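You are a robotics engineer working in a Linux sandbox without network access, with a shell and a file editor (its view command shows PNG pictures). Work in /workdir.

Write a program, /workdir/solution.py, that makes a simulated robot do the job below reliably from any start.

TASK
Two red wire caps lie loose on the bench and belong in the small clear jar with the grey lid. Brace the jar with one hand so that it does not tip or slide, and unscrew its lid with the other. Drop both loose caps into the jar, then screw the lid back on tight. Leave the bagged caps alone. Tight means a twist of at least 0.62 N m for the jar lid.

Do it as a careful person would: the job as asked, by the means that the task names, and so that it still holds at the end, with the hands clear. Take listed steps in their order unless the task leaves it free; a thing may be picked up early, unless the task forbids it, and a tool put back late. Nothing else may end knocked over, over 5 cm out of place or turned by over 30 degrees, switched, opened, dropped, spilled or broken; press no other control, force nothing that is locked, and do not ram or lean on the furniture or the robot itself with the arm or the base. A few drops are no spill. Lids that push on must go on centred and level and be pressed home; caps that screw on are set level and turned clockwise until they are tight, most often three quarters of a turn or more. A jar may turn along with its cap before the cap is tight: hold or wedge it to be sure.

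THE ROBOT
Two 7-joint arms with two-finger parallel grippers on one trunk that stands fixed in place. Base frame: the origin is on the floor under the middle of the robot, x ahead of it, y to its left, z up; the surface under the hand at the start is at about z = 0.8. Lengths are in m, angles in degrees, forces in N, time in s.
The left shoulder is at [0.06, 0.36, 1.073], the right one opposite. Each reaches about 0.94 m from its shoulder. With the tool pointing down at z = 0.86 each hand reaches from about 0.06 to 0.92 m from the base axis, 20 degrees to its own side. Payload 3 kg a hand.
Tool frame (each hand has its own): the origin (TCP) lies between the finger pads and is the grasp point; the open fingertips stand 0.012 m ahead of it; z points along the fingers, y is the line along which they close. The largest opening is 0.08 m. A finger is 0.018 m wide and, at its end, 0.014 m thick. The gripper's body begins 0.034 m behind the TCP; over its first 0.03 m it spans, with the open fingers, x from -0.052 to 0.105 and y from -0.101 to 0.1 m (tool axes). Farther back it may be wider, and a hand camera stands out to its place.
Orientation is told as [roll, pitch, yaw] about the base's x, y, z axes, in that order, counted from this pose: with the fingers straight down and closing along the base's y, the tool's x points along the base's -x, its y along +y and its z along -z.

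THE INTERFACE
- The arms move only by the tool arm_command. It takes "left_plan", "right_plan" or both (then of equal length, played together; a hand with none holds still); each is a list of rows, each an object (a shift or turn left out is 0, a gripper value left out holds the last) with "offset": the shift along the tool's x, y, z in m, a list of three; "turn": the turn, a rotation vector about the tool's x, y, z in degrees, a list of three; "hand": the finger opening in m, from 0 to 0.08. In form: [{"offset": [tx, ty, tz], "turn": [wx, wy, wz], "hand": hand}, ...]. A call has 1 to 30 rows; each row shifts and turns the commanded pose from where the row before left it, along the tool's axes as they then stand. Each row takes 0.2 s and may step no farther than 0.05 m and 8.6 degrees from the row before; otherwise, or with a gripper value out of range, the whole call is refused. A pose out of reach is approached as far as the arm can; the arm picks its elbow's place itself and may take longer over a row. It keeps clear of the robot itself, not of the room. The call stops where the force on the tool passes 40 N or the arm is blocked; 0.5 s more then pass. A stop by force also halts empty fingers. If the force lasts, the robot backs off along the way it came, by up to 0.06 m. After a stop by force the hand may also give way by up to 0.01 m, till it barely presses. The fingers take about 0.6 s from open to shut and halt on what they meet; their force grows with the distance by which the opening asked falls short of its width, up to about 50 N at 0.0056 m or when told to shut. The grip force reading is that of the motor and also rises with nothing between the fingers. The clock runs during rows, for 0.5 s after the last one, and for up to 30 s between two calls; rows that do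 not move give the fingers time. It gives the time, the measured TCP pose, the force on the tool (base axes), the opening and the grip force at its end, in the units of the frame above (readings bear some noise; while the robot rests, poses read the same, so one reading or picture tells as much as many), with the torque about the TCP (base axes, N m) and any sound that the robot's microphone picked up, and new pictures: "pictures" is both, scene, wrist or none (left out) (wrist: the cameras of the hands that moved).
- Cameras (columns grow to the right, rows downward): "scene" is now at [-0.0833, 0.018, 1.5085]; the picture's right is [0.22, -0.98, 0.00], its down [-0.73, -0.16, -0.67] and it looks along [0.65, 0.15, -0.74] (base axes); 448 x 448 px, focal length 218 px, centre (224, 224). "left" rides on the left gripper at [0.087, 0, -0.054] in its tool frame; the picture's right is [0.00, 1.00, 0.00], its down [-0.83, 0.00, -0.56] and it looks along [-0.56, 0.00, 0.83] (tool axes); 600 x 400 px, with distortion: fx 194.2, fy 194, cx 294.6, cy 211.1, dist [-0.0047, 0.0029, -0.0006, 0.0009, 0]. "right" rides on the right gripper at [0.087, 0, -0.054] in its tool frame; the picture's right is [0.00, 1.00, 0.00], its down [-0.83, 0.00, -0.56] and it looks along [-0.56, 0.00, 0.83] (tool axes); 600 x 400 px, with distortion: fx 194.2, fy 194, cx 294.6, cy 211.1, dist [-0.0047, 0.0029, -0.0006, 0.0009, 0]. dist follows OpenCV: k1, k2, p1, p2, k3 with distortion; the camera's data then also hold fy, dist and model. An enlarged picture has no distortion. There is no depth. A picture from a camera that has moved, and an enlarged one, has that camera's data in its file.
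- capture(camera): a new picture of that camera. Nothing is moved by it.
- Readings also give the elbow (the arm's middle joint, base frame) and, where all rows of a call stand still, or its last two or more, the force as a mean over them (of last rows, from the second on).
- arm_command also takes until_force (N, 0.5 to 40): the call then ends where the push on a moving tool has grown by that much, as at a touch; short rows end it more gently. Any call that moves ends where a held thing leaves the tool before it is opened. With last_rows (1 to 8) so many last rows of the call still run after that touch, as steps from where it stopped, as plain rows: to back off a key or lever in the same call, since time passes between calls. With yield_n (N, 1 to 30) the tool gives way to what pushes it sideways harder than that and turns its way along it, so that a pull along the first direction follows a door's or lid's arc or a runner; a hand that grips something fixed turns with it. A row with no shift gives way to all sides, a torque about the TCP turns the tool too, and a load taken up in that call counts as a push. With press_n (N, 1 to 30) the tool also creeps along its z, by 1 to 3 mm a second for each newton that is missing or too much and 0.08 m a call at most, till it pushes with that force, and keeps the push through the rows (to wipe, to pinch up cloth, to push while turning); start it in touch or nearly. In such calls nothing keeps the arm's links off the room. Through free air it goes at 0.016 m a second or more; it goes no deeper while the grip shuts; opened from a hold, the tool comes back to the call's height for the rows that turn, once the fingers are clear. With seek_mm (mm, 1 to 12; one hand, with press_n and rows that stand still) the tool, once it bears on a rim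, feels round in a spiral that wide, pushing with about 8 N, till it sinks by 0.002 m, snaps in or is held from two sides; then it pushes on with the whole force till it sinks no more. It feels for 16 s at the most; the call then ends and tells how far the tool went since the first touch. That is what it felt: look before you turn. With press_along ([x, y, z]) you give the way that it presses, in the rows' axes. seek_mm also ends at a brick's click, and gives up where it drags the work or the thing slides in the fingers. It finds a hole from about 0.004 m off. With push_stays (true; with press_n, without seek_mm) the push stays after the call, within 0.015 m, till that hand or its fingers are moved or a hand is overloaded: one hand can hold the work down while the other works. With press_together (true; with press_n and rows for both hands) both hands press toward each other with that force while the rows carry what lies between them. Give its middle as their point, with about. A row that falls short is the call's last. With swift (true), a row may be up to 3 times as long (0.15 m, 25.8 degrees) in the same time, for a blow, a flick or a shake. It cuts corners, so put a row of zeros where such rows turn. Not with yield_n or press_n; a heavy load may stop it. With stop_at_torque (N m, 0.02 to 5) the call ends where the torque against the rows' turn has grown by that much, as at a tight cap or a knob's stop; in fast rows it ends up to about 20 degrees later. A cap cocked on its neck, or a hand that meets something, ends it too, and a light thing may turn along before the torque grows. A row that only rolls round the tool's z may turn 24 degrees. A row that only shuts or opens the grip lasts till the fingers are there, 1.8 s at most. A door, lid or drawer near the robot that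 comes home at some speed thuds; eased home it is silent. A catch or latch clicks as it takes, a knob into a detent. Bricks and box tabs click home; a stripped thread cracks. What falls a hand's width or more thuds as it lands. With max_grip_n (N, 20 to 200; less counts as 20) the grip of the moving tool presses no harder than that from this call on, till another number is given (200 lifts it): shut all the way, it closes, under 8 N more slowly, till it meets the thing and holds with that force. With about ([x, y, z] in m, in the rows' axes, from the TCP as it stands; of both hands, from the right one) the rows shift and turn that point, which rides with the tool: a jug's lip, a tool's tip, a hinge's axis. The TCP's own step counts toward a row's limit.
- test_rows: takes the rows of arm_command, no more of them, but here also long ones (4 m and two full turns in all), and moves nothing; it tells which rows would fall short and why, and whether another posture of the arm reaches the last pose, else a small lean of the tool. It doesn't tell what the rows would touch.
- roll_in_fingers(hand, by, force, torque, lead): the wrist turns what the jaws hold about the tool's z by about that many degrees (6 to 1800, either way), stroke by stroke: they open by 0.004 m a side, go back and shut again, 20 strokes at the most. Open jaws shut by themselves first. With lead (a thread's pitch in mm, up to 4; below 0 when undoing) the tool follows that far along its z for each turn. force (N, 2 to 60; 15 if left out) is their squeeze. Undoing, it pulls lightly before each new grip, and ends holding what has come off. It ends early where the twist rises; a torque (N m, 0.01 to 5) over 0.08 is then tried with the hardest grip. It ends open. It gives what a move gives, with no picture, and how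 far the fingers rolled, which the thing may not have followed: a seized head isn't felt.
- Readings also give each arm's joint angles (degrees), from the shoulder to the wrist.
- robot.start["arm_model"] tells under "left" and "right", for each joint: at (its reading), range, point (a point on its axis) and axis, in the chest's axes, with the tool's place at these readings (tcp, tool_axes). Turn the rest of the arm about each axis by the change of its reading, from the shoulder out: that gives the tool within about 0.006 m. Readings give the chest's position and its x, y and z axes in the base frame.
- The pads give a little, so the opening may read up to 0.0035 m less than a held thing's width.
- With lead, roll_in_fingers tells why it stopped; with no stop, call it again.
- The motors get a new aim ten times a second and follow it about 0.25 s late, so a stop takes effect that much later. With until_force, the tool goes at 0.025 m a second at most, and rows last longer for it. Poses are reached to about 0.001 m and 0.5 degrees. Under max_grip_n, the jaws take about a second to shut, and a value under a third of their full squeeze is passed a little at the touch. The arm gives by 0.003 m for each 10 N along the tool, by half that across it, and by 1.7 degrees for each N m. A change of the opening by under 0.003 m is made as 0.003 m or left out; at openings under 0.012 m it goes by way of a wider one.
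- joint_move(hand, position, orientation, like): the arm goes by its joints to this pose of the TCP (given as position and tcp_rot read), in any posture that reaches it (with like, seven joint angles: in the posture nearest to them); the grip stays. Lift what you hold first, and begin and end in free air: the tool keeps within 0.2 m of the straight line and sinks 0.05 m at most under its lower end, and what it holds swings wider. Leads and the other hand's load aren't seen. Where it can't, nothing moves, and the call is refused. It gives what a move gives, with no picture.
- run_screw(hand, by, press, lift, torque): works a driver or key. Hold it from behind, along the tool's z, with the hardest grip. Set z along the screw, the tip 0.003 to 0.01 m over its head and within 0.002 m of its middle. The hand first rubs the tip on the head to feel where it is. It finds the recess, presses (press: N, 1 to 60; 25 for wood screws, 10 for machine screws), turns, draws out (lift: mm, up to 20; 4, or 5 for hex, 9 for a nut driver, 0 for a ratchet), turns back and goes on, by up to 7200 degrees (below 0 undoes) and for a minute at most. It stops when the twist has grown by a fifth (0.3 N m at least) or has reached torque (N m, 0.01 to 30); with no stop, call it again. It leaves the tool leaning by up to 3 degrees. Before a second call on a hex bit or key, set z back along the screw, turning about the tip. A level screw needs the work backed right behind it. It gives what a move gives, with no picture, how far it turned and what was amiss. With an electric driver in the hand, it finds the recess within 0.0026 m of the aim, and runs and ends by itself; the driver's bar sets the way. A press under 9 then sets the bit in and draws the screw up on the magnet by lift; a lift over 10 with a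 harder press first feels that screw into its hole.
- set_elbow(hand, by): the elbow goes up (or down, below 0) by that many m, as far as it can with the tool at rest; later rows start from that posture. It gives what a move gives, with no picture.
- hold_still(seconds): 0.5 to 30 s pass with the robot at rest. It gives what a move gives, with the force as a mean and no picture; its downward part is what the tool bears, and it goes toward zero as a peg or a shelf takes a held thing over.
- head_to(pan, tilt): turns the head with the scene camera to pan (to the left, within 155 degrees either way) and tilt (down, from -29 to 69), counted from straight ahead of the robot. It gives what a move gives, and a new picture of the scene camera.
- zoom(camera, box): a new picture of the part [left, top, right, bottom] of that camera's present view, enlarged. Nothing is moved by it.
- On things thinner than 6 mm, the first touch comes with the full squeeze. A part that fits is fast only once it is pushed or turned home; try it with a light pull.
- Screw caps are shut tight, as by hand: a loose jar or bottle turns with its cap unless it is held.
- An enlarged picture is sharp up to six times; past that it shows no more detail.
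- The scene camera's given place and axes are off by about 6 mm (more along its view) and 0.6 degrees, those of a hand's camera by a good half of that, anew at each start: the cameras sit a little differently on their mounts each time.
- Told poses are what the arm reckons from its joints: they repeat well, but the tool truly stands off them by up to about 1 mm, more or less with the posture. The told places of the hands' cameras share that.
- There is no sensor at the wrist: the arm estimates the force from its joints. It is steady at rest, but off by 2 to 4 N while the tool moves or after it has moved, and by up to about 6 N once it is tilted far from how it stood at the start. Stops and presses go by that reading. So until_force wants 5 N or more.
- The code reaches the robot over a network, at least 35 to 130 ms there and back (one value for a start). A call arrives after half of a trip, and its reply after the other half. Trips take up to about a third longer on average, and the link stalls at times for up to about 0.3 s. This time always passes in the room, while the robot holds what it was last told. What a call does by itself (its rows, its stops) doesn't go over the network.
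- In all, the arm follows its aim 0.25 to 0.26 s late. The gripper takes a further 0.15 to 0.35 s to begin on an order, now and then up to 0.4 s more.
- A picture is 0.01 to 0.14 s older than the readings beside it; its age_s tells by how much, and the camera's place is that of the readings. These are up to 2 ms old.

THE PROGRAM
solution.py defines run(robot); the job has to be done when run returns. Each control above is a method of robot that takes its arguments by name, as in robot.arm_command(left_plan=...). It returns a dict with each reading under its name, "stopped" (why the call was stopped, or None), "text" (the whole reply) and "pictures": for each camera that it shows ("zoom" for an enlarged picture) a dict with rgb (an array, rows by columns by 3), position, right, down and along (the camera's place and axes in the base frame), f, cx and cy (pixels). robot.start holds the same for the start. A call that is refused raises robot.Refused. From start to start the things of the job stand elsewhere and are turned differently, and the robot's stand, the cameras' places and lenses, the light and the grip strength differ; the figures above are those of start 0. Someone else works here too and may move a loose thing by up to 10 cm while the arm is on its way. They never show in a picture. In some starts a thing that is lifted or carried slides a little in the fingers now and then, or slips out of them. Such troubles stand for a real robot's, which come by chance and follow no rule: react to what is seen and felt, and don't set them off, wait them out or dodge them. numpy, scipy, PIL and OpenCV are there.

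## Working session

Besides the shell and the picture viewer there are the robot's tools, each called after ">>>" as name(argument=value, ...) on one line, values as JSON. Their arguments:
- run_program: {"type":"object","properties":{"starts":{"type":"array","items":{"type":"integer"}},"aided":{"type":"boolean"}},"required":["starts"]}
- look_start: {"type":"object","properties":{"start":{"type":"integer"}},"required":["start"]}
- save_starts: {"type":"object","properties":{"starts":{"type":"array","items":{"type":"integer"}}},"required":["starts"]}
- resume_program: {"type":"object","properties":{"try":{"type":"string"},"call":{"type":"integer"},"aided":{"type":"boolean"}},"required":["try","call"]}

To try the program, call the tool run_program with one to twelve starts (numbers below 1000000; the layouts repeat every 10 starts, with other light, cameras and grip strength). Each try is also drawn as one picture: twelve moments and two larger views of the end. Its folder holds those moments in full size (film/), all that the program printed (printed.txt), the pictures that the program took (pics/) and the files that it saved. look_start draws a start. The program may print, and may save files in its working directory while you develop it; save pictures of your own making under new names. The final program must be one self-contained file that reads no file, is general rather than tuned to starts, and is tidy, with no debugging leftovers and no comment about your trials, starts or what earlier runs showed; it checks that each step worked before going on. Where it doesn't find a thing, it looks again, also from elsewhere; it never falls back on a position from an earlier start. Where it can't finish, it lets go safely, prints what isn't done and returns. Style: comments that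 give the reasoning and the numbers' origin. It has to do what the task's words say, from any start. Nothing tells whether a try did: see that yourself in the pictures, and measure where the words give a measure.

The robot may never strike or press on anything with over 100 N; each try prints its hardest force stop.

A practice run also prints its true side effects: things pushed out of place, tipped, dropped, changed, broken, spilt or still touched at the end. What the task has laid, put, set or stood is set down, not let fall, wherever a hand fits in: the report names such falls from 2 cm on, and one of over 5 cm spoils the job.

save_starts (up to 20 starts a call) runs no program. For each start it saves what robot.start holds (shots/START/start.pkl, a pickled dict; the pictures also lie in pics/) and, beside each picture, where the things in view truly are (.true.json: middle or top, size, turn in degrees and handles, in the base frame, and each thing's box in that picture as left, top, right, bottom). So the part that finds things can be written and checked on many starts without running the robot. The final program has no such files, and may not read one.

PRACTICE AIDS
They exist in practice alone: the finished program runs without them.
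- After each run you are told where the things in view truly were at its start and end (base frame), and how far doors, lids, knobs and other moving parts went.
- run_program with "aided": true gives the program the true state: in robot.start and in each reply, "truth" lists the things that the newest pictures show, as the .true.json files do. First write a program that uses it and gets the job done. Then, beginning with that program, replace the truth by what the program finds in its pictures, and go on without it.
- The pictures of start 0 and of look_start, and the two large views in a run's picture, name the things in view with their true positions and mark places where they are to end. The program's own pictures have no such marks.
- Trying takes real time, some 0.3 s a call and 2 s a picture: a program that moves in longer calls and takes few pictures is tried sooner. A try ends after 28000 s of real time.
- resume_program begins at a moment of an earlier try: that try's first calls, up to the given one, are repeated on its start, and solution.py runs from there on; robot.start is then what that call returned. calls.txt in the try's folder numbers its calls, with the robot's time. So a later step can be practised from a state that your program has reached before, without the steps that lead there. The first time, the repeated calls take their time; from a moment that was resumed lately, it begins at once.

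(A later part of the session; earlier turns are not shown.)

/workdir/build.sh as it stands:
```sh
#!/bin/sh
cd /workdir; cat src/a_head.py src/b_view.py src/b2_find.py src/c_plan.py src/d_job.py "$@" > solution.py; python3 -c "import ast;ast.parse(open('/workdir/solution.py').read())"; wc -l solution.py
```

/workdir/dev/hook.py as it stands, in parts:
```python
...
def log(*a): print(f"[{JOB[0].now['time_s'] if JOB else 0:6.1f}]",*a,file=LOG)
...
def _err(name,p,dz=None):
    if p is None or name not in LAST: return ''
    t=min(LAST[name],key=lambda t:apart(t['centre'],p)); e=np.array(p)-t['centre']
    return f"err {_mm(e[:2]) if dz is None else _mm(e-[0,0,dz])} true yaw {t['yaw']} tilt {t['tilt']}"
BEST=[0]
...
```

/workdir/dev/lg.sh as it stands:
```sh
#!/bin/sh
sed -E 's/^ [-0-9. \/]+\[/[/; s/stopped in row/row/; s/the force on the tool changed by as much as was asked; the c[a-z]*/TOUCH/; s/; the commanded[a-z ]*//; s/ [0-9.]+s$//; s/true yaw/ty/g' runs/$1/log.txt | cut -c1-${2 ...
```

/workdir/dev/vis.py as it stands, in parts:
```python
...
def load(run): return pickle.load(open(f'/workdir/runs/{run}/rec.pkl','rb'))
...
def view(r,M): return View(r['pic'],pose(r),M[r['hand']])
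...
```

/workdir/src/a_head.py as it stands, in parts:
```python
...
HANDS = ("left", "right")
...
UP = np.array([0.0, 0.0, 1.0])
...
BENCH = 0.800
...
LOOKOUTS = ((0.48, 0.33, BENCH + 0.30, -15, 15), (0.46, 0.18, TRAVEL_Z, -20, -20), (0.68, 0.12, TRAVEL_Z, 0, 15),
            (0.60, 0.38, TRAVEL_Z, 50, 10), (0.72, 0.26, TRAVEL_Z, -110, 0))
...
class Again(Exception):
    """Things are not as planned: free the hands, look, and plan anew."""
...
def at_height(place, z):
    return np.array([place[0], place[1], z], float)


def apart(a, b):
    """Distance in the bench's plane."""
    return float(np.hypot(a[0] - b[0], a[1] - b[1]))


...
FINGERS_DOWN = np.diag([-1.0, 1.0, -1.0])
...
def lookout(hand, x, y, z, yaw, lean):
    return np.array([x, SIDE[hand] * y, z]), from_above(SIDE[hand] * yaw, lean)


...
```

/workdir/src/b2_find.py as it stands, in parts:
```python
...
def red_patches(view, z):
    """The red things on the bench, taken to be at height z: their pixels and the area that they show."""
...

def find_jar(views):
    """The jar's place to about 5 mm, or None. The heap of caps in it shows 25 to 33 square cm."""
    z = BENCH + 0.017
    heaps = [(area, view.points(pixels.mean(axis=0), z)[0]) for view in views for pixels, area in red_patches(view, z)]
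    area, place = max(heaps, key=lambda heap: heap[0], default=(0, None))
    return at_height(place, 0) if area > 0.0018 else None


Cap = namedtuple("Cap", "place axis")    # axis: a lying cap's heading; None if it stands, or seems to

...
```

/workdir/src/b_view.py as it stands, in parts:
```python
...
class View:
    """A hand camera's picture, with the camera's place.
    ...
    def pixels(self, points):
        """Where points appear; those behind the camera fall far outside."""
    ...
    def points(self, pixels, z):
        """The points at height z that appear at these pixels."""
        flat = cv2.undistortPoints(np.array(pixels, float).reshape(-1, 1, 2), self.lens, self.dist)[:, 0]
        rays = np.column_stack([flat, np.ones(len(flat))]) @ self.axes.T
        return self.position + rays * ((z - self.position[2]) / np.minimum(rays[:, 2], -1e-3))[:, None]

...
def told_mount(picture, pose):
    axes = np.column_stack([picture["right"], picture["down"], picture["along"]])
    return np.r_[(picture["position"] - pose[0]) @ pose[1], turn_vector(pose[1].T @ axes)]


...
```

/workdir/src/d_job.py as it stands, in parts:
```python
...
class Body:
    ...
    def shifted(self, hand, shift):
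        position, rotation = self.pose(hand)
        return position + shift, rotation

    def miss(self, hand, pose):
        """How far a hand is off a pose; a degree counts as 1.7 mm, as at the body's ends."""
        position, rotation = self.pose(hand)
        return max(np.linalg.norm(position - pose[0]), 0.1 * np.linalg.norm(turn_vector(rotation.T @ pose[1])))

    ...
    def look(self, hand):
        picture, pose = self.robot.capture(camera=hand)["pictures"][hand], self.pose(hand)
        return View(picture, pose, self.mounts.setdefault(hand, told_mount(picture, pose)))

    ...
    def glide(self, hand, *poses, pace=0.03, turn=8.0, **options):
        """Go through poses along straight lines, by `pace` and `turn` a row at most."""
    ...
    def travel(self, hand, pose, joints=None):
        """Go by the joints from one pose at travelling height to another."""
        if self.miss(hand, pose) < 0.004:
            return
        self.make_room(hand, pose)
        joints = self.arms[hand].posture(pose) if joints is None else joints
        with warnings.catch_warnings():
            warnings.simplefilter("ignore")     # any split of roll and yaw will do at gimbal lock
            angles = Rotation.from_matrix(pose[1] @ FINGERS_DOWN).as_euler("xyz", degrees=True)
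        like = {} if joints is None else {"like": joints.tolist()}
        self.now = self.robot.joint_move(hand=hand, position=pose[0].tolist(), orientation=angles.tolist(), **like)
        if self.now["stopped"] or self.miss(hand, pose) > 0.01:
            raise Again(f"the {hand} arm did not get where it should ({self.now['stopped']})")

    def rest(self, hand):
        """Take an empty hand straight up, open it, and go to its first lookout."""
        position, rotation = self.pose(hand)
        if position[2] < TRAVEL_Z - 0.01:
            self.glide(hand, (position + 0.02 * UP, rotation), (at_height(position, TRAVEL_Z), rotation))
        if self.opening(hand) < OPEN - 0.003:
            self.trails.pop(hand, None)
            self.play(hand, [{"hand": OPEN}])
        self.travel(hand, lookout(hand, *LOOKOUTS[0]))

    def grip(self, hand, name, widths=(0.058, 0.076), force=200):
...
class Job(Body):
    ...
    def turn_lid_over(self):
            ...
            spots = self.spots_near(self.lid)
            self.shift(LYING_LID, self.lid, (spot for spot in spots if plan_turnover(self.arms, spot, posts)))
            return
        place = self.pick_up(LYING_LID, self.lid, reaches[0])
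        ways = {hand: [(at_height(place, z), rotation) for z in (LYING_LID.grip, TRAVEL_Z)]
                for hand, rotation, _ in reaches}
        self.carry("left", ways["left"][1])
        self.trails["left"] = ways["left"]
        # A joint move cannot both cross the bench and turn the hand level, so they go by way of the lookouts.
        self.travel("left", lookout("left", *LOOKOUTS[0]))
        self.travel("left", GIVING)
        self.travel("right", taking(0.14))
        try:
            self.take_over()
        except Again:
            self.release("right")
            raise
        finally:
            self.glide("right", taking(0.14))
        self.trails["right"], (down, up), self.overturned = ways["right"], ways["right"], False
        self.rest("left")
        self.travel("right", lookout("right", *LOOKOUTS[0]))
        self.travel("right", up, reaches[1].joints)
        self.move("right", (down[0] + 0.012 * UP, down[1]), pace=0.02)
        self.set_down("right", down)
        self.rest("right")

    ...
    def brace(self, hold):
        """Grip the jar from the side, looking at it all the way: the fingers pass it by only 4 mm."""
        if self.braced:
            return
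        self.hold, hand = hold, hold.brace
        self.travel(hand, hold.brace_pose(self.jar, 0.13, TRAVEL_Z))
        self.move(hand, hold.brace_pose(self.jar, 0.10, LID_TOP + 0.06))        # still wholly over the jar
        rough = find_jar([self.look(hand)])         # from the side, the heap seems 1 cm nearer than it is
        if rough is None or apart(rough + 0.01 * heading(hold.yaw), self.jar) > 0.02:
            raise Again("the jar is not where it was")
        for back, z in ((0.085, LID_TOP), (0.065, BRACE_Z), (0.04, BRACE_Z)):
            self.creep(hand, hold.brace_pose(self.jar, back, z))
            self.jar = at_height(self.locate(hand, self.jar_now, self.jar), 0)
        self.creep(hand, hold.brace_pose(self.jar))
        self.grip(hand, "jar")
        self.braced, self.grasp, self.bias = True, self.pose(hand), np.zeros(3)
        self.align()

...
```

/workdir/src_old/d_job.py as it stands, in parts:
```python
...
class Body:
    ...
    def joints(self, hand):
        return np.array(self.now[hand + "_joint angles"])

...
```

>>> save_starts(starts=[3020,3021,3022,3023,3024,3025,3026,3027,3028,3029,3030,3031,3032,3033,3034,3035,3036,3037,3038,3039])

```text
shots/3020: start.pkl, pics/000_scene.true.json, pics/000_right.true.json, pics/000_left.true.json
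shots/3021: start.pkl, pics/000_scene.true.json, pics/000_right.true.json, pics/000_left.true.json
shots/3022: start.pkl, pics/000_scene.true.json, pics/000_right.true.json, pics/000_left.true.json
shots/3023: start.pkl, pics/000_scene.true.json, pics/000_right.true.json, pics/000_left.true.json
shots/3024: start.pkl, pics/000_scene.true.json, pics/000_right.true.json, pics/000_left.true.json
shots/3025: start.pkl, pics/000_scene.true.json, pics/000_right.true.json, pics/000_left.true.json
shots/3026: start.pkl, pics/000_scene.true.json, pics/000_right.true.json, pics/000_left.true.json
shots/3027: start.pkl, pics/000_scene.true.json, pics/000_right.true.json, pics/000_left.true.json
shots/3028: start.pkl, pics/000_scene.true.json, pics/000_right.true.json, pics/000_left.true.json
shots/3029: start.pkl, pics/000_scene.true.json, pics/000_right.true.json, pics/000_left.true.json
shots/3030: start.pkl, pics/000_scene.true.json, pics/000_right.true.json, pics/000_left.true.json
shots/3031: start.pkl, pics/000_scene.true.json, pics/000_right.true.json, pics/000_left.true.json
shots/3032: start.pkl, pics/000_scene.true.json, pics/000_right.true.json, pics/000_left.true.json
shots/3033: start.pkl, pics/000_scene.true.json, pics/000_right.true.json, pics/000_left.true.json
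shots/3034: start.pkl, pics/000_scene.true.json, pics/000_right.true.json, pics/000_left.true.json
shots/3035: start.pkl, pics/000_scene.true.json, pics/000_right.true.json, pics/000_left.true.json
shots/3036: start.pkl, pics/000_scene.true.json, pics/000_right.true.json, pics/000_left.true.json
shots/3037: start.pkl, pics/000_scene.true.json, pics/000_right.true.json, pics/000_left.true.json
shots/3038: start.pkl, pics/000_scene.true.json, pics/000_right.true.json, pics/000_left.true.json
shots/3039: start.pkl, pics/000_scene.true.json, pics/000_right.true.json, pics/000_left.true.json
```

>>> save_starts(starts=[3040,3041,3042,3043,3044,3045,3046,3047,3048,3049,3050,3051,3052,3053,3054,3055,3056,3057,3058,3059])

```text
shots/3040: start.pkl, pics/000_scene.true.json, pics/000_right.true.json, pics/000_left.true.json
shots/3041: start.pkl, pics/000_scene.true.json, pics/000_right.true.json, pics/000_left.true.json
shots/3042: start.pkl, pics/000_scene.true.json, pics/000_right.true.json, pics/000_left.true.json
shots/3043: start.pkl, pics/000_scene.true.json, pics/000_right.true.json, pics/000_left.true.json
shots/3044: start.pkl, pics/000_scene.true.json, pics/000_right.true.json, pics/000_left.true.json
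shots/3045: start.pkl, pics/000_scene.true.json, pics/000_right.true.json, pics/000_left.true.json
shots/3046: start.pkl, pics/000_scene.true.json, pics/000_right.true.json, pics/000_left.true.json
shots/3047: start.pkl, pics/000_scene.true.json, pics/000_right.true.json, pics/000_left.true.json
shots/3048: start.pkl, pics/000_scene.true.json, pics/000_right.true.json, pics/000_left.true.json
shots/3049: start.pkl, pics/000_scene.true.json, pics/000_right.true.json, pics/000_left.true.json
shots/3050: start.pkl, pics/000_scene.true.json, pics/000_right.true.json, pics/000_left.true.json
shots/3051: start.pkl, pics/000_scene.true.json, pics/000_right.true.json, pics/000_left.true.json
shots/3052: start.pkl, pics/000_scene.true.json, pics/000_right.true.json, pics/000_left.true.json
shots/3053: start.pkl, pics/000_scene.true.json, pics/000_right.true.json, pics/000_left.true.json
shots/3054: start.pkl, pics/000_scene.true.json, pics/000_right.true.json, pics/000_left.true.json
shots/3055: start.pkl, pics/000_scene.true.json, pics/000_right.true.json, pics/000_left.true.json
shots/3056: start.pkl, pics/000_scene.true.json, pics/000_right.true.json, pics/000_left.true.json
shots/3057: start.pkl, pics/000_scene.true.json, pics/000_right.true.json, pics/000_left.true.json
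shots/3058: start.pkl, pics/000_scene.true.json, pics/000_right.true.json, pics/000_left.true.json
shots/3059: start.pkl, pics/000_scene.true.json, pics/000_right.true.json, pics/000_left.true.json
```

>>> save_starts(starts=[3060,3061,3062,3063,3064,3065,3066,3067,3068,3069,3070,3071,3072,3073,3074,3075,3076,3077,3078,3079])

```text
shots/3060: start.pkl, pics/000_scene.true.json, pics/000_right.true.json, pics/000_left.true.json
shots/3061: start.pkl, pics/000_scene.true.json, pics/000_right.true.json, pics/000_left.true.json
shots/3062: start.pkl, pics/000_scene.true.json, pics/000_right.true.json, pics/000_left.true.json
shots/3063: start.pkl, pics/000_scene.true.json, pics/000_right.true.json, pics/000_left.true.json
shots/3064: start.pkl, pics/000_scene.true.json, pics/000_right.true.json, pics/000_left.true.json
shots/3065: start.pkl, pics/000_scene.true.json, pics/000_right.true.json, pics/000_left.true.json
shots/3066: start.pkl, pics/000_scene.true.json, pics/000_right.true.json, pics/000_left.true.json
shots/3067: start.pkl, pics/000_scene.true.json, pics/000_right.true.json, pics/000_left.true.json
shots/3068: start.pkl, pics/000_scene.true.json, pics/000_right.true.json, pics/000_left.true.json
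shots/3069: start.pkl, pics/000_scene.true.json, pics/000_right.true.json, pics/000_left.true.json
shots/3070: start.pkl, pics/000_scene.true.json, pics/000_right.true.json, pics/000_left.true.json
shots/3071: start.pkl, pics/000_scene.true.json, pics/000_right.true.json, pics/000_left.true.json
shots/3072: start.pkl, pics/000_scene.true.json, pics/000_right.true.json, pics/000_left.true.json
shots/3073: start.pkl, pics/000_scene.true.json, pics/000_right.true.json, pics/000_left.true.json
shots/3074: start.pkl, pics/000_scene.true.json, pics/000_right.true.json, pics/000_left.true.json
shots/3075: start.pkl, pics/000_scene.true.json, pics/000_right.true.json, pics/000_left.true.json
shots/3076: start.pkl, pics/000_scene.true.json, pics/000_right.true.json, pics/000_left.true.json
shots/3077: start.pkl, pics/000_scene.true.json, pics/000_right.true.json, pics/000_left.true.json
shots/3078: start.pkl, pics/000_scene.true.json, pics/000_right.true.json, pics/000_left.true.json
shots/3079: start.pkl, pics/000_scene.true.json, pics/000_right.true.json, pics/000_left.true.json
```

>>> save_starts(starts=[3080,3081,3082,3083,3084,3085,3086,3087,3088,3089,3090,3091,3092,3093,3094,3095,3096,3097,3098,3099])

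```text
shots/3080: start.pkl, pics/000_scene.true.json, pics/000_right.true.json, pics/000_left.true.json
shots/3081: start.pkl, pics/000_scene.true.json, pics/000_right.true.json, pics/000_left.true.json
shots/3082: start.pkl, pics/000_scene.true.json, pics/000_right.true.json, pics/000_left.true.json
shots/3083: start.pkl, pics/000_scene.true.json, pics/000_right.true.json, pics/000_left.true.json
shots/3084: start.pkl, pics/000_scene.true.json, pics/000_right.true.json, pics/000_left.true.json
shots/3085: start.pkl, pics/000_scene.true.json, pics/000_right.true.json, pics/000_left.true.json
shots/3086: start.pkl, pics/000_scene.true.json, pics/000_right.true.json, pics/000_left.true.json
shots/3087: start.pkl, pics/000_scene.true.json, pics/000_right.true.json, pics/000_left.true.json
shots/3088: start.pkl, pics/000_scene.true.json, pics/000_right.true.json, pics/000_left.true.json
shots/3089: start.pkl, pics/000_scene.true.json, pics/000_right.true.json, pics/000_left.true.json
shots/3090: start.pkl, pics/000_scene.true.json, pics/000_right.true.json, pics/000_left.true.json
shots/3091: start.pkl, pics/000_scene.true.json, pics/000_right.true.json, pics/000_left.true.json
shots/3092: start.pkl, pics/000_scene.true.json, pics/000_right.true.json, pics/000_left.true.json
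shots/3093: start.pkl, pics/000_scene.true.json, pics/000_right.true.json, pics/000_left.true.json
shots/3094: start.pkl, pics/000_scene.true.json, pics/000_right.true.json, pics/000_left.true.json
shots/3095: start.pkl, pics/000_scene.true.json, pics/000_right.true.json, pics/000_left.true.json
shots/3096: start.pkl, pics/000_scene.true.json, pics/000_right.true.json, pics/000_left.true.json
shots/3097: start.pkl, pics/000_scene.true.json, pics/000_right.true.json, pics/000_left.true.json
shots/3098: start.pkl, pics/000_scene.true.json, pics/000_right.true.json, pics/000_left.true.json
shots/3099: start.pkl, pics/000_scene.true.json, pics/000_right.true.json, pics/000_left.true.json
```

```bash
cd /workdir && cat > dev/v44.py <<'E'
exec(open('/workdir/dev/v40.py').read().split("if __name__")[0])
import glob,os,json
R=[];C=[];O=[];J=[]
for d in sorted(glob.glob('/workdir/shots/*')):
    st=pickle.load(open(d+'/start.pkl','rb')); n=int(os.path.basename(d))
    for h in HANDS:
        pose=np.array(st[h+'_position']),Rotation.from_euler('xyz',st[h+'_tcp_rot'],degrees=True).as_matrix()@FINGERS_DOWN
        v=View(st['pictures'][h],pose,told_mount(st['pictures'][h],pose))
        T=json.load(open(f'{d}/pics/000_{h}.true.json'))['things']
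        jar=[np.array(t['centre']) for t in T if t['name']=='plastic jar' and 'box' in t]; caps=[np.array(t['centre']) for t in T if t['name']=='wire cap']
        sm=np.log(cv2.GaussianBlur(v.rgb,(0,0),.7)+8); red=sm[...,0]-sm[...,1]; med=np.median(red); red-=med
        P=[(v.points(p.mean(0),BENCH+.011)[0],a*1e4,red[p[:,1],p[:,0]],p) for p,a in red_patches(v,BENCH+.011)]
        J2=[np.array(t['centre']) for t in T if t['name']=='plastic jar']
        sat=None
        for pl,a,r,p in P:
            if jar and apart(pl,jar[0])<.04 and a>6: J.append((round(a,1),round(np.percentile(r,75),2),n,h,round(med,2),round(v.rgb.mean()))); sat=np.percentile(r,75)
        for pl,a,r,p in P:
            dist=round(np.linalg.norm(pl-v.position),2)
            if any(apart(pl,c)<.025 for c in caps): C.append((round(a,2),round(r.max(),2),dist,n,h,len(p)))
            elif not (J2 and apart(pl,J2[0])<.06): O.append((round(a,2),round(r.max(),2),dist,n,h,pl[:2].round(2).tolist()))
        for t in T:
            if t['name']=='wire cap' and 'box' in t and not any(apart(pl,t['centre'])<.025 for pl,*_ in P): R.append((n,h,t['box'],round(np.linalg.norm(t['centre']-v.position),2)))
f=lambda L:[tuple(float(x) if isinstance(x,np.floating) else x for x in l) for l in L]
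print('jar',len(J),np.percentile([j[0] for j in J],[0,1,5,50,100]),np.percentile([j[1] for j in J],[0,1,5,50,100])); print(f(sorted(J)[:10])); print(f(sorted(J,key=lambda j:j[1])[:14]))
print('caps',len(C),np.percentile([j[0] for j in C],[0,1,5,50,100]),np.percentile([j[1] for j in C],[0,1,5,50,100])); print(f(sorted(C)[:14])); print(f(sorted(C,key=lambda j:j[1])[:10]))
print('other',len(O)); print(f(sorted(O)[::-1][:14]))
print('missed',len(R),f(R[:40]))
E
python3 dev/v44.py
```

```text
jar 240 [ 6.7    8.239 10.685 23.9   31.3  ] [0.49000001 0.5        0.52999997 0.56999999 0.66000003]
[(6.7, 0.5, 10, 'right', 0.11999999731779099, 83), (7.1, 0.5799999833106995, 3046, 'right', 0.07999999821186066, 112), (8.2, 0.49000000953674316, 3075, 'right', 0.10000000149011612, 96), (8.3, 0.5, 3036, 'right', 0.0, 119), (8.8, 0.5400000214576721, 13, 'right', 0.10000000149011612, 113), (8.8, 0.5400000214576721, 3095, 'right', 0.12999999523162842, 94), (9.1, 0.5400000214576721, 3056, 'right', 0.05999999865889549, 93), (9.7, 0.5600000023841858, 3096, 'right', 0.019999999552965164, 111), (9.7, 0.5799999833106995, 3024, 'left', 0.07999999821186066, 112), (10.1, 0.6299999952316284, 3034, 'left', 0.10999999940395355, 110)]
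[(24.1, 0.49000000953674316, 3022, 'left', 0.09000000357627869, 108), (8.2, 0.49000000953674316, 3075, 'right', 0.10000000149011612, 96), (6.7, 0.5, 10, 'right', 0.11999999731779099, 83), (8.3, 0.5, 3036, 'right', 0.0, 119), (25.8, 0.5099999904632568, 3072, 'left', 0.05999999865889549, 96), (25.6, 0.5199999809265137, 18, 'left', 0.09000000357627869, 126), (18.1, 0.5199999809265137, 3022, 'right', 0.03999999910593033, 137), (25.8, 0.5199999809265137, 3032, 'right', 0.07999999821186066, 117), (27.4, 0.5199999809265137, 3062, 'left', 0.10000000149011612, 94), (27.9, 0.5199999809265137, 3082, 'right', 0.05999999865889549, 106), (24.9, 0.5299999713897705, 12, 'left', 0.10000000149011612, 101), (28.8, 0.5299999713897705, 12, 'right', 0.029999999329447746, 107), (25.5, 0.5299999713897705, 3002, 'right', 0.07999999821186066, 113), (15.2, 0.5299999713897705, 3005, 'right', 0.09000000357627869, 86)]
caps 466 [0.11  1.47  1.785 2.49  3.52 ] [0.63       0.66000003 0.69999999 0.80000001 0.94999999]
[(0.11, 0.6299999952316284, 0.49, 18, 'right', 11), (0.83, 0.8199999928474426, 0.67, 18, 'right', 47), (0.97, 0.8700000047683716, 0.8, 3010, 'right', 37), (1.0, 0.8700000047683716, 0.79, 0, 'right', 39), (1.34, 0.7400000095367432, 0.4, 3025, 'left', 41), (1.54, 0.8600000143051147, 0.72, 3068, 'right', 72), (1.55, 0.8899999856948853, 0.49, 3000, 'left', 48), (1.57, 0.7799999713897705, 0.38, 3073, 'left', 55), (1.59, 0.7599999904632568, 0.4, 3009, 'left', 89), (1.59, 0.800000011920929, 0.38, 3035, 'left', 50), (1.61, 0.6700000166893005, 0.42, 3009, 'left', 35), (1.64, 0.7900000214576721, 0.47, 3078, 'left', 56), (1.68, 0.8199999928474426, 0.8, 3082, 'right', 64), (1.68, 0.9100000262260437, 0.49, 10, 'left', 58)]
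[(0.11, 0.6299999952316284, 0.49, 18, 'right', 11), (1.89, 0.6299999952316284, 0.53, 3026, 'left', 26), (1.92, 0.6299999952316284, 0.55, 3026, 'left', 26), (2.84, 0.6399999856948853, 0.62, 3005, 'left', 29), (1.78, 0.6600000262260437, 0.46, 11, 'left', 38), (2.33, 0.6600000262260437, 0.58, 3015, 'left', 29), (1.61, 0.6700000166893005, 0.42, 3009, 'left', 35), (2.52, 0.6700000166893005, 0.55, 3065, 'left', 32), (1.74, 0.6700000166893005, 0.5, 3089, 'left', 29), (2.19, 0.6700000166893005, 0.44, 4, 'left', 55)]
other 1
[(0.2, 0.6100000143051147, 0.78, 12, 'right', [0.63, 0.33])]
missed 1 [(12, 'right', [597, 148, 617, 156], 0.8)]
```

```bash
cd /workdir && cat > dev/v45.py <<'E'
exec(open('/workdir/dev/v40.py').read().split("if __name__")[0])
import glob,os,json
J=[]
for d in sorted(glob.glob('/workdir/shots/*')):
    st=pickle.load(open(d+'/start.pkl','rb')); n=int(os.path.basename(d))
    for h in HANDS:
        pose=np.array(st[h+'_position']),Rotation.from_euler('xyz',st[h+'_tcp_rot'],degrees=True).as_matrix()@FINGERS_DOWN
        v=View(st['pictures'][h],pose,told_mount(st['pictures'][h],pose))
        T=json.load(open(f'{d}/pics/000_{h}.true.json'))['things']
        jar=[np.array(t['centre']) for t in T if t['name']=='plastic jar'][0]
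        a,p=max([(a*1e4,v.points(p.mean(0),BENCH+.017)[0]) for p,a in red_patches(v,BENCH+.017)],key=lambda x:x[0])
        J.append((a,apart(p,jar)*1000))
J=np.array(J)
for lo,hi in((0,10),(10,12),(12,14),(14,16),(16,18),(18,21),(21,40)):
    m=(J[:,0]>lo)&(J[:,0]<=hi); print(lo,hi,m.sum(),np.percentile(J[m,1],[50,100]).round(1) if m.any() else '')
E
python3 dev/v45.py
```

```text
0 10 10 [21.3 25. ]
10 12 10 [21.  23.5]
12 14 12 [17.4 22.5]
14 16 13 [15.4 22. ]
16 18 18 [13.  17.9]
18 21 28 [11.3 18.9]
21 40 149 [ 6.3 19.4]
```

```bash
cd /workdir && python3 - <<'E'
p='src/b2_find.py'; s=open(p).read()
old=s[s.index('def find_jar(views):'):s.index('Cap = namedtuple')]
new='''def find_jar(views, least=0.0018):
    """The jar's place to about 5 mm, or None.

    The heap of caps in it shows 20 to 31 square cm. Where the lid hides more of it, it is misplaced.
    """
    z = BENCH + 0.017
    heaps = [(area, view.points(pixels.mean(axis=0), z)[0]) for view in views for pixels, area in red_patches(view, z)]
    area, place = max(heaps, key=lambda heap: heap[0], default=(0, None))
    return at_height(place, 0) if area > least else None


'''
s=s.replace(old,new); open(p,'w').write(s)
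p='src/d_job.py'; s=open(p).read()
s=s.replace('''        rough = find_jar([self.look(hand)])         # from the side, the heap seems 1 cm nearer than it is
''','''        # From the side the heap shows a quarter less, and seems 1 cm nearer than it is.
        rough = find_jar([self.look(hand)], least=0.0012)
''')
s=s.replace('''        # A joint move cannot both cross the bench and turn the hand level, so they go by way of the lookouts.
        self.travel("left", lookout("left", *LOOKOUTS[0]))
''','')
s=s.replace('''        self.travel("right", lookout("right", *LOOKOUTS[0]))
        self.travel("right", up''','''        self.travel("right", up''')
old=s[s.index('        like = {} if joints is None'):s.index('    def rest(self, hand):')]
new='''        like = {} if joints is None else {"like": joints.tolist()}
        for last_try in (False, False, True):
            try:
                self.now = self.robot.joint_move(hand=hand, position=pose[0].tolist(), orientation=angles.tolist(),
                                                 **like)
                break
            except self.robot.Refused:
                if last_try:
                    raise
                # A long joint move would swing too wide or too low: go half the way straight, and a little up.
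                self.glide(hand, self.shifted(hand, (pose[0] - self.pose(hand)[0]) / 2 + 0.05 * UP))
        if self.now["stopped"] or self.miss(hand, pose) > 0.01:
            raise Again(f"the {hand} arm did not get where it should ({self.now['stopped']})")

'''
s=s.replace(old,new); open(p,'w').write(s)
E
cat > dev/v46.py <<'E'
import glob,os,pickle,numpy as np,cv2
S=[]
for d in sorted(glob.glob('/workdir/shots/*')):
    st=pickle.load(open(d+'/start.pkl','rb')); n=int(os.path.basename(d))
    for h in ('left','right'):
        rgb=np.asarray(st['pictures'][h]['rgb'],np.float32); b=rgb[135:190,150:450]
        g=b.mean(2); noise=np.median(np.abs(cv2.Laplacian(g,cv2.CV_32F)))/np.median(g)
        top=rgb[60:130].mean(2); sharp=np.percentile(np.abs(np.diff(top,axis=0)),99.5)/np.percentile(top,99)
        m=np.median(b,(0,1)); S.append((n,h,np.median(g),noise,sharp,np.log(m[0]/m[1]),np.log(m[2]/m[1]),st['pictures'][h]['f']))
for k,name in enumerate(('bright','noise','sharp','r/g','b/g','f'),2):
    s=sorted(S,key=lambda x:x[k]); f=lambda L:' '.join(f"{x[0]}{x[1][0]}:{x[k]:.2f}" for x in L)
    print(name,'| low',f(s[:5]),'| med',f([s[len(s)//2]]),'| high',f(s[-5:]))
E
python3 dev/v46.py; ./build.sh dev/hook.py
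```

```text
bright | low 3024r:59.67 3038r:63.33 3005r:64.33 3012l:64.33 10r:66.67 | med 3084l:84.33 | high 3026l:107.00 3089l:107.00 3048r:110.00 3007l:115.33 3097l:129.67
noise | low 3088r:0.02 3011r:0.02 3071r:0.02 3064l:0.02 6l:0.02 | med 3013r:0.03 | high 3059r:0.06 3058l:0.07 3099l:0.07 10l:0.07 3024r:0.08
sharp | low 3072l:0.04 3092l:0.04 3058r:0.04 18r:0.04 3074l:0.04 | med 9r:0.25 | high 3043l:0.52 3033r:0.54 8r:0.55 3028r:0.62 10l:0.63
r/g | low 3007l:0.01 3016l:0.01 3097l:0.02 3057l:0.06 3023l:0.06 | med 3037r:0.14 | high 3009l:0.22 3030l:0.23 3045r:0.23 3078r:0.24 3011r:0.24
b/g | low 2r:-0.09 3017l:-0.06 3030l:-0.04 3051r:-0.04 3050l:-0.03 | med 3000r:0.04 | high 3072r:0.13 3072l:0.13 3060r:0.14 3018r:0.14 3054l:0.15
f | low 0l:194.20 0r:194.20 1l:194.20 1r:194.20 10l:194.20 | med 3046l:194.20 | high 7r:194.20 8l:194.20 8r:194.20 9l:194.20 9r:194.20
1600 solution.py
```

>>> run_program(starts=[3024,3038,3005,3097,3007,3058,3099,3072,3022,3026,3011,3060], aided=true)

```text
start 3024: the program ran to its end; ended at 291 s after 221 calls; force stops 0; side effects: none; picture: runs/033_start3024/film.png
truly, at the start (base frame, m): plastic jar middle [0.465, 0.017, 0.849], turned 93.0 degrees; wire cap middle [0.627, 0.116, 0.811], turned 7.0 degrees; wire cap middle [0.719, 0.089, 0.811], turned 101.0 degrees; jar lid middle [0.465, 0.017, 0.894], turned 93.0 degrees; cord hank middle [0.955, -0.158, 1.28], turned 90.0 degrees; cord hank middle [0.968, -0.283, 1.274], turned 90.0 degrees; cord hank middle [0.954, -0.051, 1.27], turned 90.0 degrees; cord hank middle [0.954, 0.165, 1.267], turned 90.0 degrees
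truly, at the end (base frame, m): plastic jar middle [0.465, 0.015, 0.849], turned 98.0 degrees; wire cap middle [0.468, 0.003, 0.834], turned 5.0 degrees; wire cap middle [0.456, 0.028, 0.833], turned 42.0 degrees; jar lid middle [0.465, 0.015, 0.895], turned 172.0 degrees
Both caps are in the jar, and its lid is tight.
t 291.1 cpu 13

start 3038: the program ran to its end; ended at 301 s after 222 calls; force stops 0; side effects: none; picture: runs/033_start3038/film.png
truly, at the start (base frame, m): plastic jar middle [0.698, 0.015, 0.849], turned -95.0 degrees; wire cap middle [0.49, 0.134, 0.811], turned -115.0 degrees; wire cap middle [0.654, 0.378, 0.811], turned 61.0 degrees; jar lid middle [0.698, 0.015, 0.894], turned -95.0 degrees; cord hank middle [1.013, 0.346, 1.264], turned 90.0 degrees
truly, at the end (base frame, m): plastic jar middle [0.698, 0.015, 0.849], turned -96.0 degrees; wire cap middle [0.704, -0.001, 0.832], turned -129.0 degrees; wire cap middle [0.687, 0.004, 0.833], turned -37.0 degrees; jar lid middle [0.698, 0.015, 0.895], turned -13.0 degrees
Both caps are in the jar, and its lid is tight.
t 300.9 cpu 12

start 3005: the program ran to its end; ended at 331 s after 247 calls; force stops 0; side effects: none; picture: runs/033_start3005/film.png
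truly, at the start (base frame, m): plastic jar middle [0.557, -0.05, 0.849], turned 88.0 degrees; wire cap middle [0.638, 0.232, 0.811], turned -162.0 degrees; wire cap middle [0.826, 0.193, 0.811], turned -27.0 degrees; jar lid middle [0.557, -0.05, 0.894], turned 88.0 degrees; cord hank middle [0.955, -0.209, 1.28], turned 90.0 degrees; cord hank middle [0.967, -0.334, 1.274], turned 90.0 degrees; cord hank middle [0.954, -0.101, 1.27], turned 90.0 degrees; cord hank middle [0.965, -0.502, 1.269], turned 90.0 degrees
truly, at the end (base frame, m): plastic jar middle [0.557, -0.05, 0.849], turned 89.0 degrees; wire cap middle [0.554, -0.045, 0.833], turned 25.0 degrees; wire cap middle [0.536, -0.05, 0.833], turned -95.0 degrees; jar lid middle [0.557, -0.05, 0.895], turned 168.0 degrees
Looking again, since the left hand has lost what it held.
Both caps are in the jar, and its lid is tight.
t 330.7 cpu 14

start 3097: the program ran to its end; ended at 312 s after 224 calls; force stops 0; side effects: none; picture: runs/033_start3097/film.png
truly, at the start (base frame, m): plastic jar middle [0.76, 0.103, 0.849], turned -157.0 degrees; wire cap middle [0.65, 0.321, 0.811], turned 48.0 degrees; wire cap middle [0.578, 0.175, 0.811], turned -11.0 degrees; cord hank middle [1.055, -0.158, 1.28], turned 90.0 degrees; jar lid middle [0.76, 0.103, 0.894], turned -157.0 degrees; cord hank middle [1.054, -0.051, 1.27], turned 90.0 degrees; cord hank middle [1.068, -0.283, 1.274], turned 90.0 degrees
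truly, at the end (base frame, m): plastic jar middle [0.766, 0.096, 0.849], turned -179.0 degrees; wire cap middle [0.754, 0.114, 0.831], turned 127.0 degrees; wire cap middle [0.747, 0.1, 0.831], turned -125.0 degrees; jar lid middle [0.766, 0.096, 0.895], turned -102.0 degrees
Both caps are in the jar, and its lid is tight.
t 311.3 cpu 12

start 3007: the program ran to its end; ended at 301 s after 223 calls; force stops 0; side effects: none; picture: runs/033_start3007/film.png
truly, at the start (base frame, m): plastic jar middle [0.76, 0.103, 0.849], turned -157.0 degrees; wire cap middle [0.65, 0.321, 0.811], turned 48.0 degrees; wire cap middle [0.578, 0.175, 0.811], turned -11.0 degrees; jar lid middle [0.76, 0.103, 0.894], turned -157.0 degrees; cord hank middle [1.055, -0.159, 1.28], turned 90.0 degrees; cord hank middle [1.054, -0.051, 1.27], turned 90.0 degrees; cord hank middle [1.067, -0.284, 1.274], turned 90.0 degrees; cord hank middle [1.055, 0.055, 1.273], turned 90.0 degrees
truly, at the end (base frame, m): plastic jar middle [0.76, 0.103, 0.849], turned -159.0 degrees; wire cap middle [0.753, 0.091, 0.832], turned -23.0 degrees; wire cap middle [0.74, 0.1, 0.832], turned -80.0 degrees; jar lid middle [0.76, 0.103, 0.895], turned -81.0 degrees
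Both caps are in the jar, and its lid is tight.
t 301.3 cpu 13

start 3058: the program ran to its end; ended at 309 s after 236 calls; force stops 0; side effects: none; picture: runs/033_start3058/film.png
truly, at the start (base frame, m): plastic jar middle [0.698, 0.015, 0.849], turned -95.0 degrees; wire cap middle [0.49, 0.134, 0.811], turned -115.0 degrees; wire cap middle [0.654, 0.378, 0.811], turned 61.0 degrees; jar lid middle [0.698, 0.015, 0.894], turned -95.0 degrees; cord hank middle [1.01, 0.223, 1.276], turned 90.0 degrees; cord hank middle [1.013, 0.347, 1.264], turned 90.0 degrees; cord hank middle [1.004, 0.115, 1.267], turned 90.0 degrees; cord hank middle [1.005, -0.208, 1.28], turned 90.0 degrees; cord hank middle [1.004, -0.101, 1.27], turned 90.0 degrees
truly, at the end (base frame, m): plastic jar middle [0.695, 0.014, 0.849], turned -97.0 degrees; wire cap middle [0.706, -0.002, 0.832], turned -114.0 degrees; wire cap middle [0.707, 0.017, 0.836], turned 115.0 degrees; jar lid middle [0.695, 0.014, 0.895], turned -20.0 degrees
Looking again, since the cap is not where it was.
Both caps are in the jar, and its lid is tight.
t 308.6 cpu 14

start 3099: the program ran to its end; ended at 305 s after 227 calls; force stops 0; side effects: none; picture: runs/033_start3099/film.png
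truly, at the start (base frame, m): plastic jar middle [0.551, -0.059, 0.849], turned 10.0 degrees; wire cap middle [0.777, 0.163, 0.811], turned -53.0 degrees; wire cap middle [0.563, 0.063, 0.811], turned 58.0 degrees; jar lid middle [0.551, -0.059, 0.894], turned 10.0 degrees; cord hank middle [1.005, -0.208, 1.28], turned 90.0 degrees; cord hank middle [1.004, -0.101, 1.27], turned 90.0 degrees; cord hank middle [1.018, -0.333, 1.274], turned 90.0 degrees
truly, at the end (base frame, m): plastic jar middle [0.551, -0.058, 0.849], turned 10.0 degrees; wire cap middle [0.537, -0.059, 0.834], turned -93.0 degrees; wire cap middle [0.563, -0.048, 0.832], turned 113.0 degrees; jar lid middle [0.551, -0.058, 0.895], turned 85.0 degrees
Both caps are in the jar, and its lid is tight.
t 304.4 cpu 13

start 3072: the program ran to its end; ended at 365 s after 275 calls; force stops 0; side effects: none; picture: runs/033_start3072/film.png
truly, at the start (base frame, m): plastic jar middle [0.857, -0.044, 0.849], turned -34.0 degrees; wire cap middle [0.641, 0.358, 0.811], turned 179.0 degrees; wire cap middle [0.719, -0.038, 0.811], turned 44.0 degrees; cord hank middle [1.005, -0.158, 1.28], turned 90.0 degrees; cord hank middle [1.018, -0.283, 1.274], turned 90.0 degrees; cord hank middle [1.01, 0.273, 1.276], turned 90.0 degrees; cord hank middle [1.004, 0.165, 1.267], turned 90.0 degrees; jar lid middle [0.857, -0.044, 0.894], turned -34.0 degrees; cord hank middle [1.004, -0.051, 1.27], turned 90.0 degrees; cord hank middle [1.013, 0.397, 1.264], turned 90.0 degrees; cord hank middle [1.015, -0.451, 1.269], turned 90.0 degrees; cord hank middle [1.005, 0.055, 1.273], turned 90.0 degrees
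truly, at the end (base frame, m): plastic jar middle [0.86, -0.045, 0.849], turned -34.0 degrees; wire cap middle [0.87, -0.061, 0.831], turned 13.0 degrees
Looking again, since the cap is not where it was.
Both caps are in the jar, and its lid is tight.
t 365.2 cpu 15

start 3022: the program ran to its end; ended at 344 s after 259 calls; force stops 0; side effects: none; picture: runs/033_start3022/film.png
truly, at the start (base frame, m): plastic jar middle [0.857, -0.044, 0.849], turned -34.0 degrees; wire cap middle [0.641, 0.358, 0.811], turned 179.0 degrees; wire cap middle [0.719, -0.038, 0.811], turned 44.0 degrees; cord hank middle [1.01, 0.273, 1.276], turned 90.0 degrees; cord hank middle [1.004, 0.165, 1.267], turned 90.0 degrees
truly, at the end (base frame, m): plastic jar middle [0.858, -0.046, 0.849], turned -36.0 degrees
Both caps are in the jar, and its lid is tight.
t 343.5 cpu 14

start 3026: the program ran to its end; ended at 300 s after 225 calls; force stops 0; side effects: none; picture: runs/033_start3026/film.png
truly, at the start (base frame, m): plastic jar middle [0.56, -0.21, 0.849], turned -13.0 degrees; wire cap middle [0.779, 0.171, 0.811], turned 76.0 degrees; wire cap middle [0.793, -0.019, 0.811], turned -47.0 degrees; jar lid middle [0.56, -0.21, 0.894], turned -13.0 degrees; cord hank middle [1.004, 0.165, 1.267], turned 90.0 degrees; cord hank middle [1.005, 0.055, 1.273], turned 90.0 degrees
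truly, at the end (base frame, m): plastic jar middle [0.561, -0.211, 0.849], turned -13.0 degrees; wire cap middle [0.562, -0.205, 0.833], turned 122.0 degrees; wire cap middle [0.579, -0.201, 0.83], turned -53.0 degrees; jar lid middle [0.561, -0.211, 0.895], turned 68.0 degrees
Both caps are in the jar, and its lid is tight.
t 299.4 cpu 12

start 3011: the program ran to its end; ended at 331 s after 244 calls; force stops 0; side effects: none; picture: runs/033_start3011/film.png
truly, at the start (base frame, m): plastic jar middle [0.763, -0.117, 0.849], turned -156.0 degrees; wire cap middle [0.679, 0.259, 0.811], turned 62.0 degrees; wire cap middle [0.75, 0.31, 0.811], turned 164.0 degrees; jar lid middle [0.763, -0.117, 0.894], turned -156.0 degrees; cord hank middle [1.01, 0.223, 1.276], turned 90.0 degrees; cord hank middle [1.005, -0.209, 1.28], turned 90.0 degrees
truly, at the end (base frame, m): plastic jar middle [0.762, -0.118, 0.849], turned -156.0 degrees; wire cap middle [0.745, -0.12, 0.831], turned -143.0 degrees; wire cap middle [0.752, -0.115, 0.833], turned 54.0 degrees; jar lid middle [0.762, -0.118, 0.895], turned -75.0 degrees
Looking again, since the cap is not where it was.
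Both caps are in the jar, and its lid is tight.
t 330.8 cpu 15

start 3060: the program ran to its end; ended at 344 s after 235 calls; force stops 0; side effects: none; picture: runs/033_start3060/film.png
truly, at the start (base frame, m): plastic jar middle [0.663, -0.162, 0.849], turned 78.0 degrees; wire cap middle [0.544, 0.478, 0.811], turned -49.0 degrees; wire cap middle [0.747, 0.234, 0.811], turned 141.0 degrees; jar lid middle [0.663, -0.162, 0.894], turned 78.0 degrees; cord hank middle [1.005, -0.108, 1.28], turned 90.0 degrees; cord hank middle [1.018, -0.233, 1.274], turned 90.0 degrees
truly, at the end (base frame, m): plastic jar middle [0.664, -0.165, 0.849], turned 88.0 degrees; wire cap middle [0.664, -0.155, 0.833], turned -162.0 degrees; wire cap middle [0.649, -0.151, 0.831], turned -106.0 degrees; jar lid middle [0.664, -0.165, 0.895], turned 154.0 degrees
Both caps are in the jar, and its lid is tight.
t 343.4 cpu 12
```

```bash
cd /workdir && grep -v 'release\|plan_\|find_caps' runs/033_start3097/log.txt | sed -E 's/ [0-9.]+s$//; s/true yaw/ty/g' | cut -c1-220 | grep -n 'find_lid_close\|grip\|^ [-0-9]\|==\|glide' | sed -n '1,200p' | cut -c1-210
```

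```text
3:[  36.8] == survey
5:[  36.8] == open_jar
6:[  36.8] == brace
11:[  54.7]    grip brace right  [0.76   0.0967 0.8586] 0.0707 F [0.3, 2.4, -3.2]  
12:[  54.7] == align
15:[  62.4] #16 find_lid_close [0.76   0.1042] h -0.0 sl 0.0 sc 0.78 n 2 err [-0.   1.2 -0.3] ty -157.0 tilt 0 jar [0.76, 0.103] -157.0
16:[  68.0]    grip unscrew left  [0.7601 0.1034 0.9047] 0.0711 F [0.9, -1.1, 1.5] tw -0.13 
17:[  70.6]    glide unscrew left  [0.7601 0.104  0.9055] 0.0711 F [3.2, -2.0, 1.1] tw -0.23 
18:[  71.8] #17 find_lid_close [0.7606 0.104 ] h 0.7 sl 0.0 sc 0.68 n 2 err [0.6 1.  0.4] ty -89.0 tilt 0 jar [0.76, 0.103] -157.0
19:[  76.3]    grip unscrew left  [0.7603 0.1042 0.9051] 0.0707 F [2.5, -1.1, 1.4] tw -0.21 
20:[  78.9]    glide unscrew left  [0.76   0.1043 0.906 ] 0.0707 F [-1.8, -1.8, -1.8] tw -0.15 
21:[  79.9] #18 find_lid_close [0.7604 0.1044] h 1.4 sl 0.0 sc 0.68 n 2 err [0.4 1.4 0.1] ty -21.0 tilt 0 jar [0.76, 0.103] -157.0
22:[  84.4]    grip unscrew left  [0.7605 0.1044 0.9061] 0.0703 F [2.6, -1.3, 0.2] tw -0.22 
23:[  87.0]    glide unscrew left  [0.7601 0.104  0.9069] 0.0703 F [-0.6, 0.9, 2.3] tw -0.20 
24:[  88.2] #19 find_lid_close [0.7604 0.1045] h 2.1 sl 0.0 sc 0.67 n 2 err [ 0.4  1.5 -0.2] ty 47.0 tilt 0 jar [0.76, 0.103] -157.0
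25:[  92.8]    grip unscrew left  [0.7602 0.1046 0.9066] 0.0711 F [3.3, -2.4, 4.3] tw -0.20 
26:[  95.4]    glide unscrew left  [0.7599 0.1051 0.9074] 0.0711 F [1.5, -2.1, 0.0] tw -0.14 
27:[  96.7] #20 find_lid_close [0.7602 0.1039] h 3.0 sl 0.0 sc 0.65 n 2 err [ 0.2  0.9 -0.2] ty 115.0 tilt 0 jar [0.76, 0.103] -157.0
28:[ 101.0]    grip unscrew left  [0.7606 0.1038 0.9077] 0.0707 F [-0.6, -1.3, 4.0] tw -0.14 
29:[ 103.7]    glide unscrew left  [0.7602 0.1043 0.908 ] 0.0707 F [-1.9, -0.3, 0.6] tw -0.18 
30:[ 105.7]    glide lift_lid left  [0.7607 0.1035 0.9277] 0.0707 F [3.0, 0.3, 0.1] tw -0.20 
31:[ 112.8]    glide set_down left stopped in row 8 (left hand): the force on the tool changed by as much as was asked; the c [0.7611 0.2641 0.8172] 0.0707 F [1.7, 1.1, -0.2] tw -0.13 
32:[ 119.0] == unbrace
33:[ 127.2] == survey
36:[ 127.2] == fetch_cap
37:[ 139.6]    grip grip_cap left  [0.5769 0.1753 0.8138] 0.0095 F [0.5, -0.9, -0.3]  
39:[ 155.6] == survey
42:[ 155.6] == fetch_cap
43:[ 169.6]    grip grip_cap left  [0.6487 0.3215 0.8136] 0.0095 F [0.2, 1.6, 1.1]  
45:[ 186.5] == survey
48:[ 186.5] == close_jar
49:[ 186.5] == brace
54:[ 206.2]    grip brace right  [0.7607 0.0966 0.8583] 0.0703 F [1.7, 1.1, -2.7]  
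55:[ 206.2] == align
64:[ 223.2]    grip pick_up left  [0.7615 0.2642 0.8165] 0.0707 F [2.2, 1.1, 1.1] tw -0.14 
65:[ 228.3] #41 find_lid_close [0.7619 0.1038] h 24.2 sl 0.0 sc 0.59 n 2 err [-0.1  1.8 -0.1] ty -178.0 tilt 1 jar [0.761, 0.103] -157.0
66:[ 229.6] #42 find_lid_close [0.7606 0.1037] h 18.2 sl 0.0 sc 0.66 n 2 err [ 0.6  1.7 -0. ] ty -178.0 tilt 1 jar [0.761, 0.104] -157.0
67:[ 232.7]    glide set_lid_on left stopped in row 7 (left hand): the force on the tool changed by as much as was asked; the c [0.7601 0.1036 0.9142] 0.0707 F [1.0, 1.3, 0.0] tw -0.12 
69:[ 240.1] #43 find_lid_close [0.7586 0.1042] h 3.2 sl 0.0 sc 0.61 n 2 err [ 0.6  1.2 -0. ] ty -178.0 tilt 1 jar [0.759, 0.103] -157.0
70:[ 242.3] #44 find_lid_close [0.761  0.1042] h 3.0 sl 0.0 sc 0.70 n 2 err [-0.   1.2 -0.3] ty -178.0 tilt 0 jar [0.761, 0.103] -157.0
71:[ 245.1]    grip tighten left  [0.7605 0.104  0.9078] 0.0707 F [-2.3, 0.0, 0.4] tw -0.04 
72: 0.02 0.05 -0.06 0.01 0.01 -0.00 -0.01 0.03 -0.04[ 253.6] #45 find_lid_close [0.7612 0.1036] h 2.8 sl 0.0 sc 0.58 n 2 err [0.2 0.6 0.5] ty 114.0 tilt 0 jar [0.761, 0.103] -158.0
73:[ 260.0]    grip tighten left  [0.7605 0.1035 0.9074] 0.0711 F [1.4, -1.0, 0.4] tw -0.08 
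74: 0.01 0.09 0.11 -0.03 -0.01 -0.03 -0.03 -0.00 0.04[ 268.4] #46 find_lid_close [0.7611 0.1034] h 1.7 sl 0.0 sc 0.63 n 2 err [0.1 0.4 0.5] ty 46.0 tilt 0 jar [0.761, 0.103] -158.0
75:[ 272.8]    grip tighten left  [0.7613 0.1027 0.9068] 0.0703 F [0.0, 1.0, -0.2] tw -0.24 
76: 0.05 0.07 0.15 0.22 0.12 0.12 0.10 0.07 0.03[ 281.2] #47 find_lid_close [0.7608 0.1039] h 1.0 sl 0.0 sc 0.66 n 2 err [-0.2  0.9  0.7] ty -22.0 tilt 0 jar [0.761, 0.103] -158.0
77:[ 285.6]    grip tighten left  [0.7608 0.1032 0.9054] 0.0707 F [1.0, -0.1, -0.9] tw -0.11 
78: 0.11 0.11 0.12 0.12 0.09 0.57 0.60 0.68 0.81 0.88 1.07[ 295.9] #48 find_lid_close [0.7609 0.1039] h 0.3 sl 0.0 sc 0.61 n 2 err [-0.1  0.9  0.1] ty -81.0 tilt 0 jar [0.761, 0.103] -158.0
79:[ 303.2] == unbrace
80:[ 311.3] == survey
```

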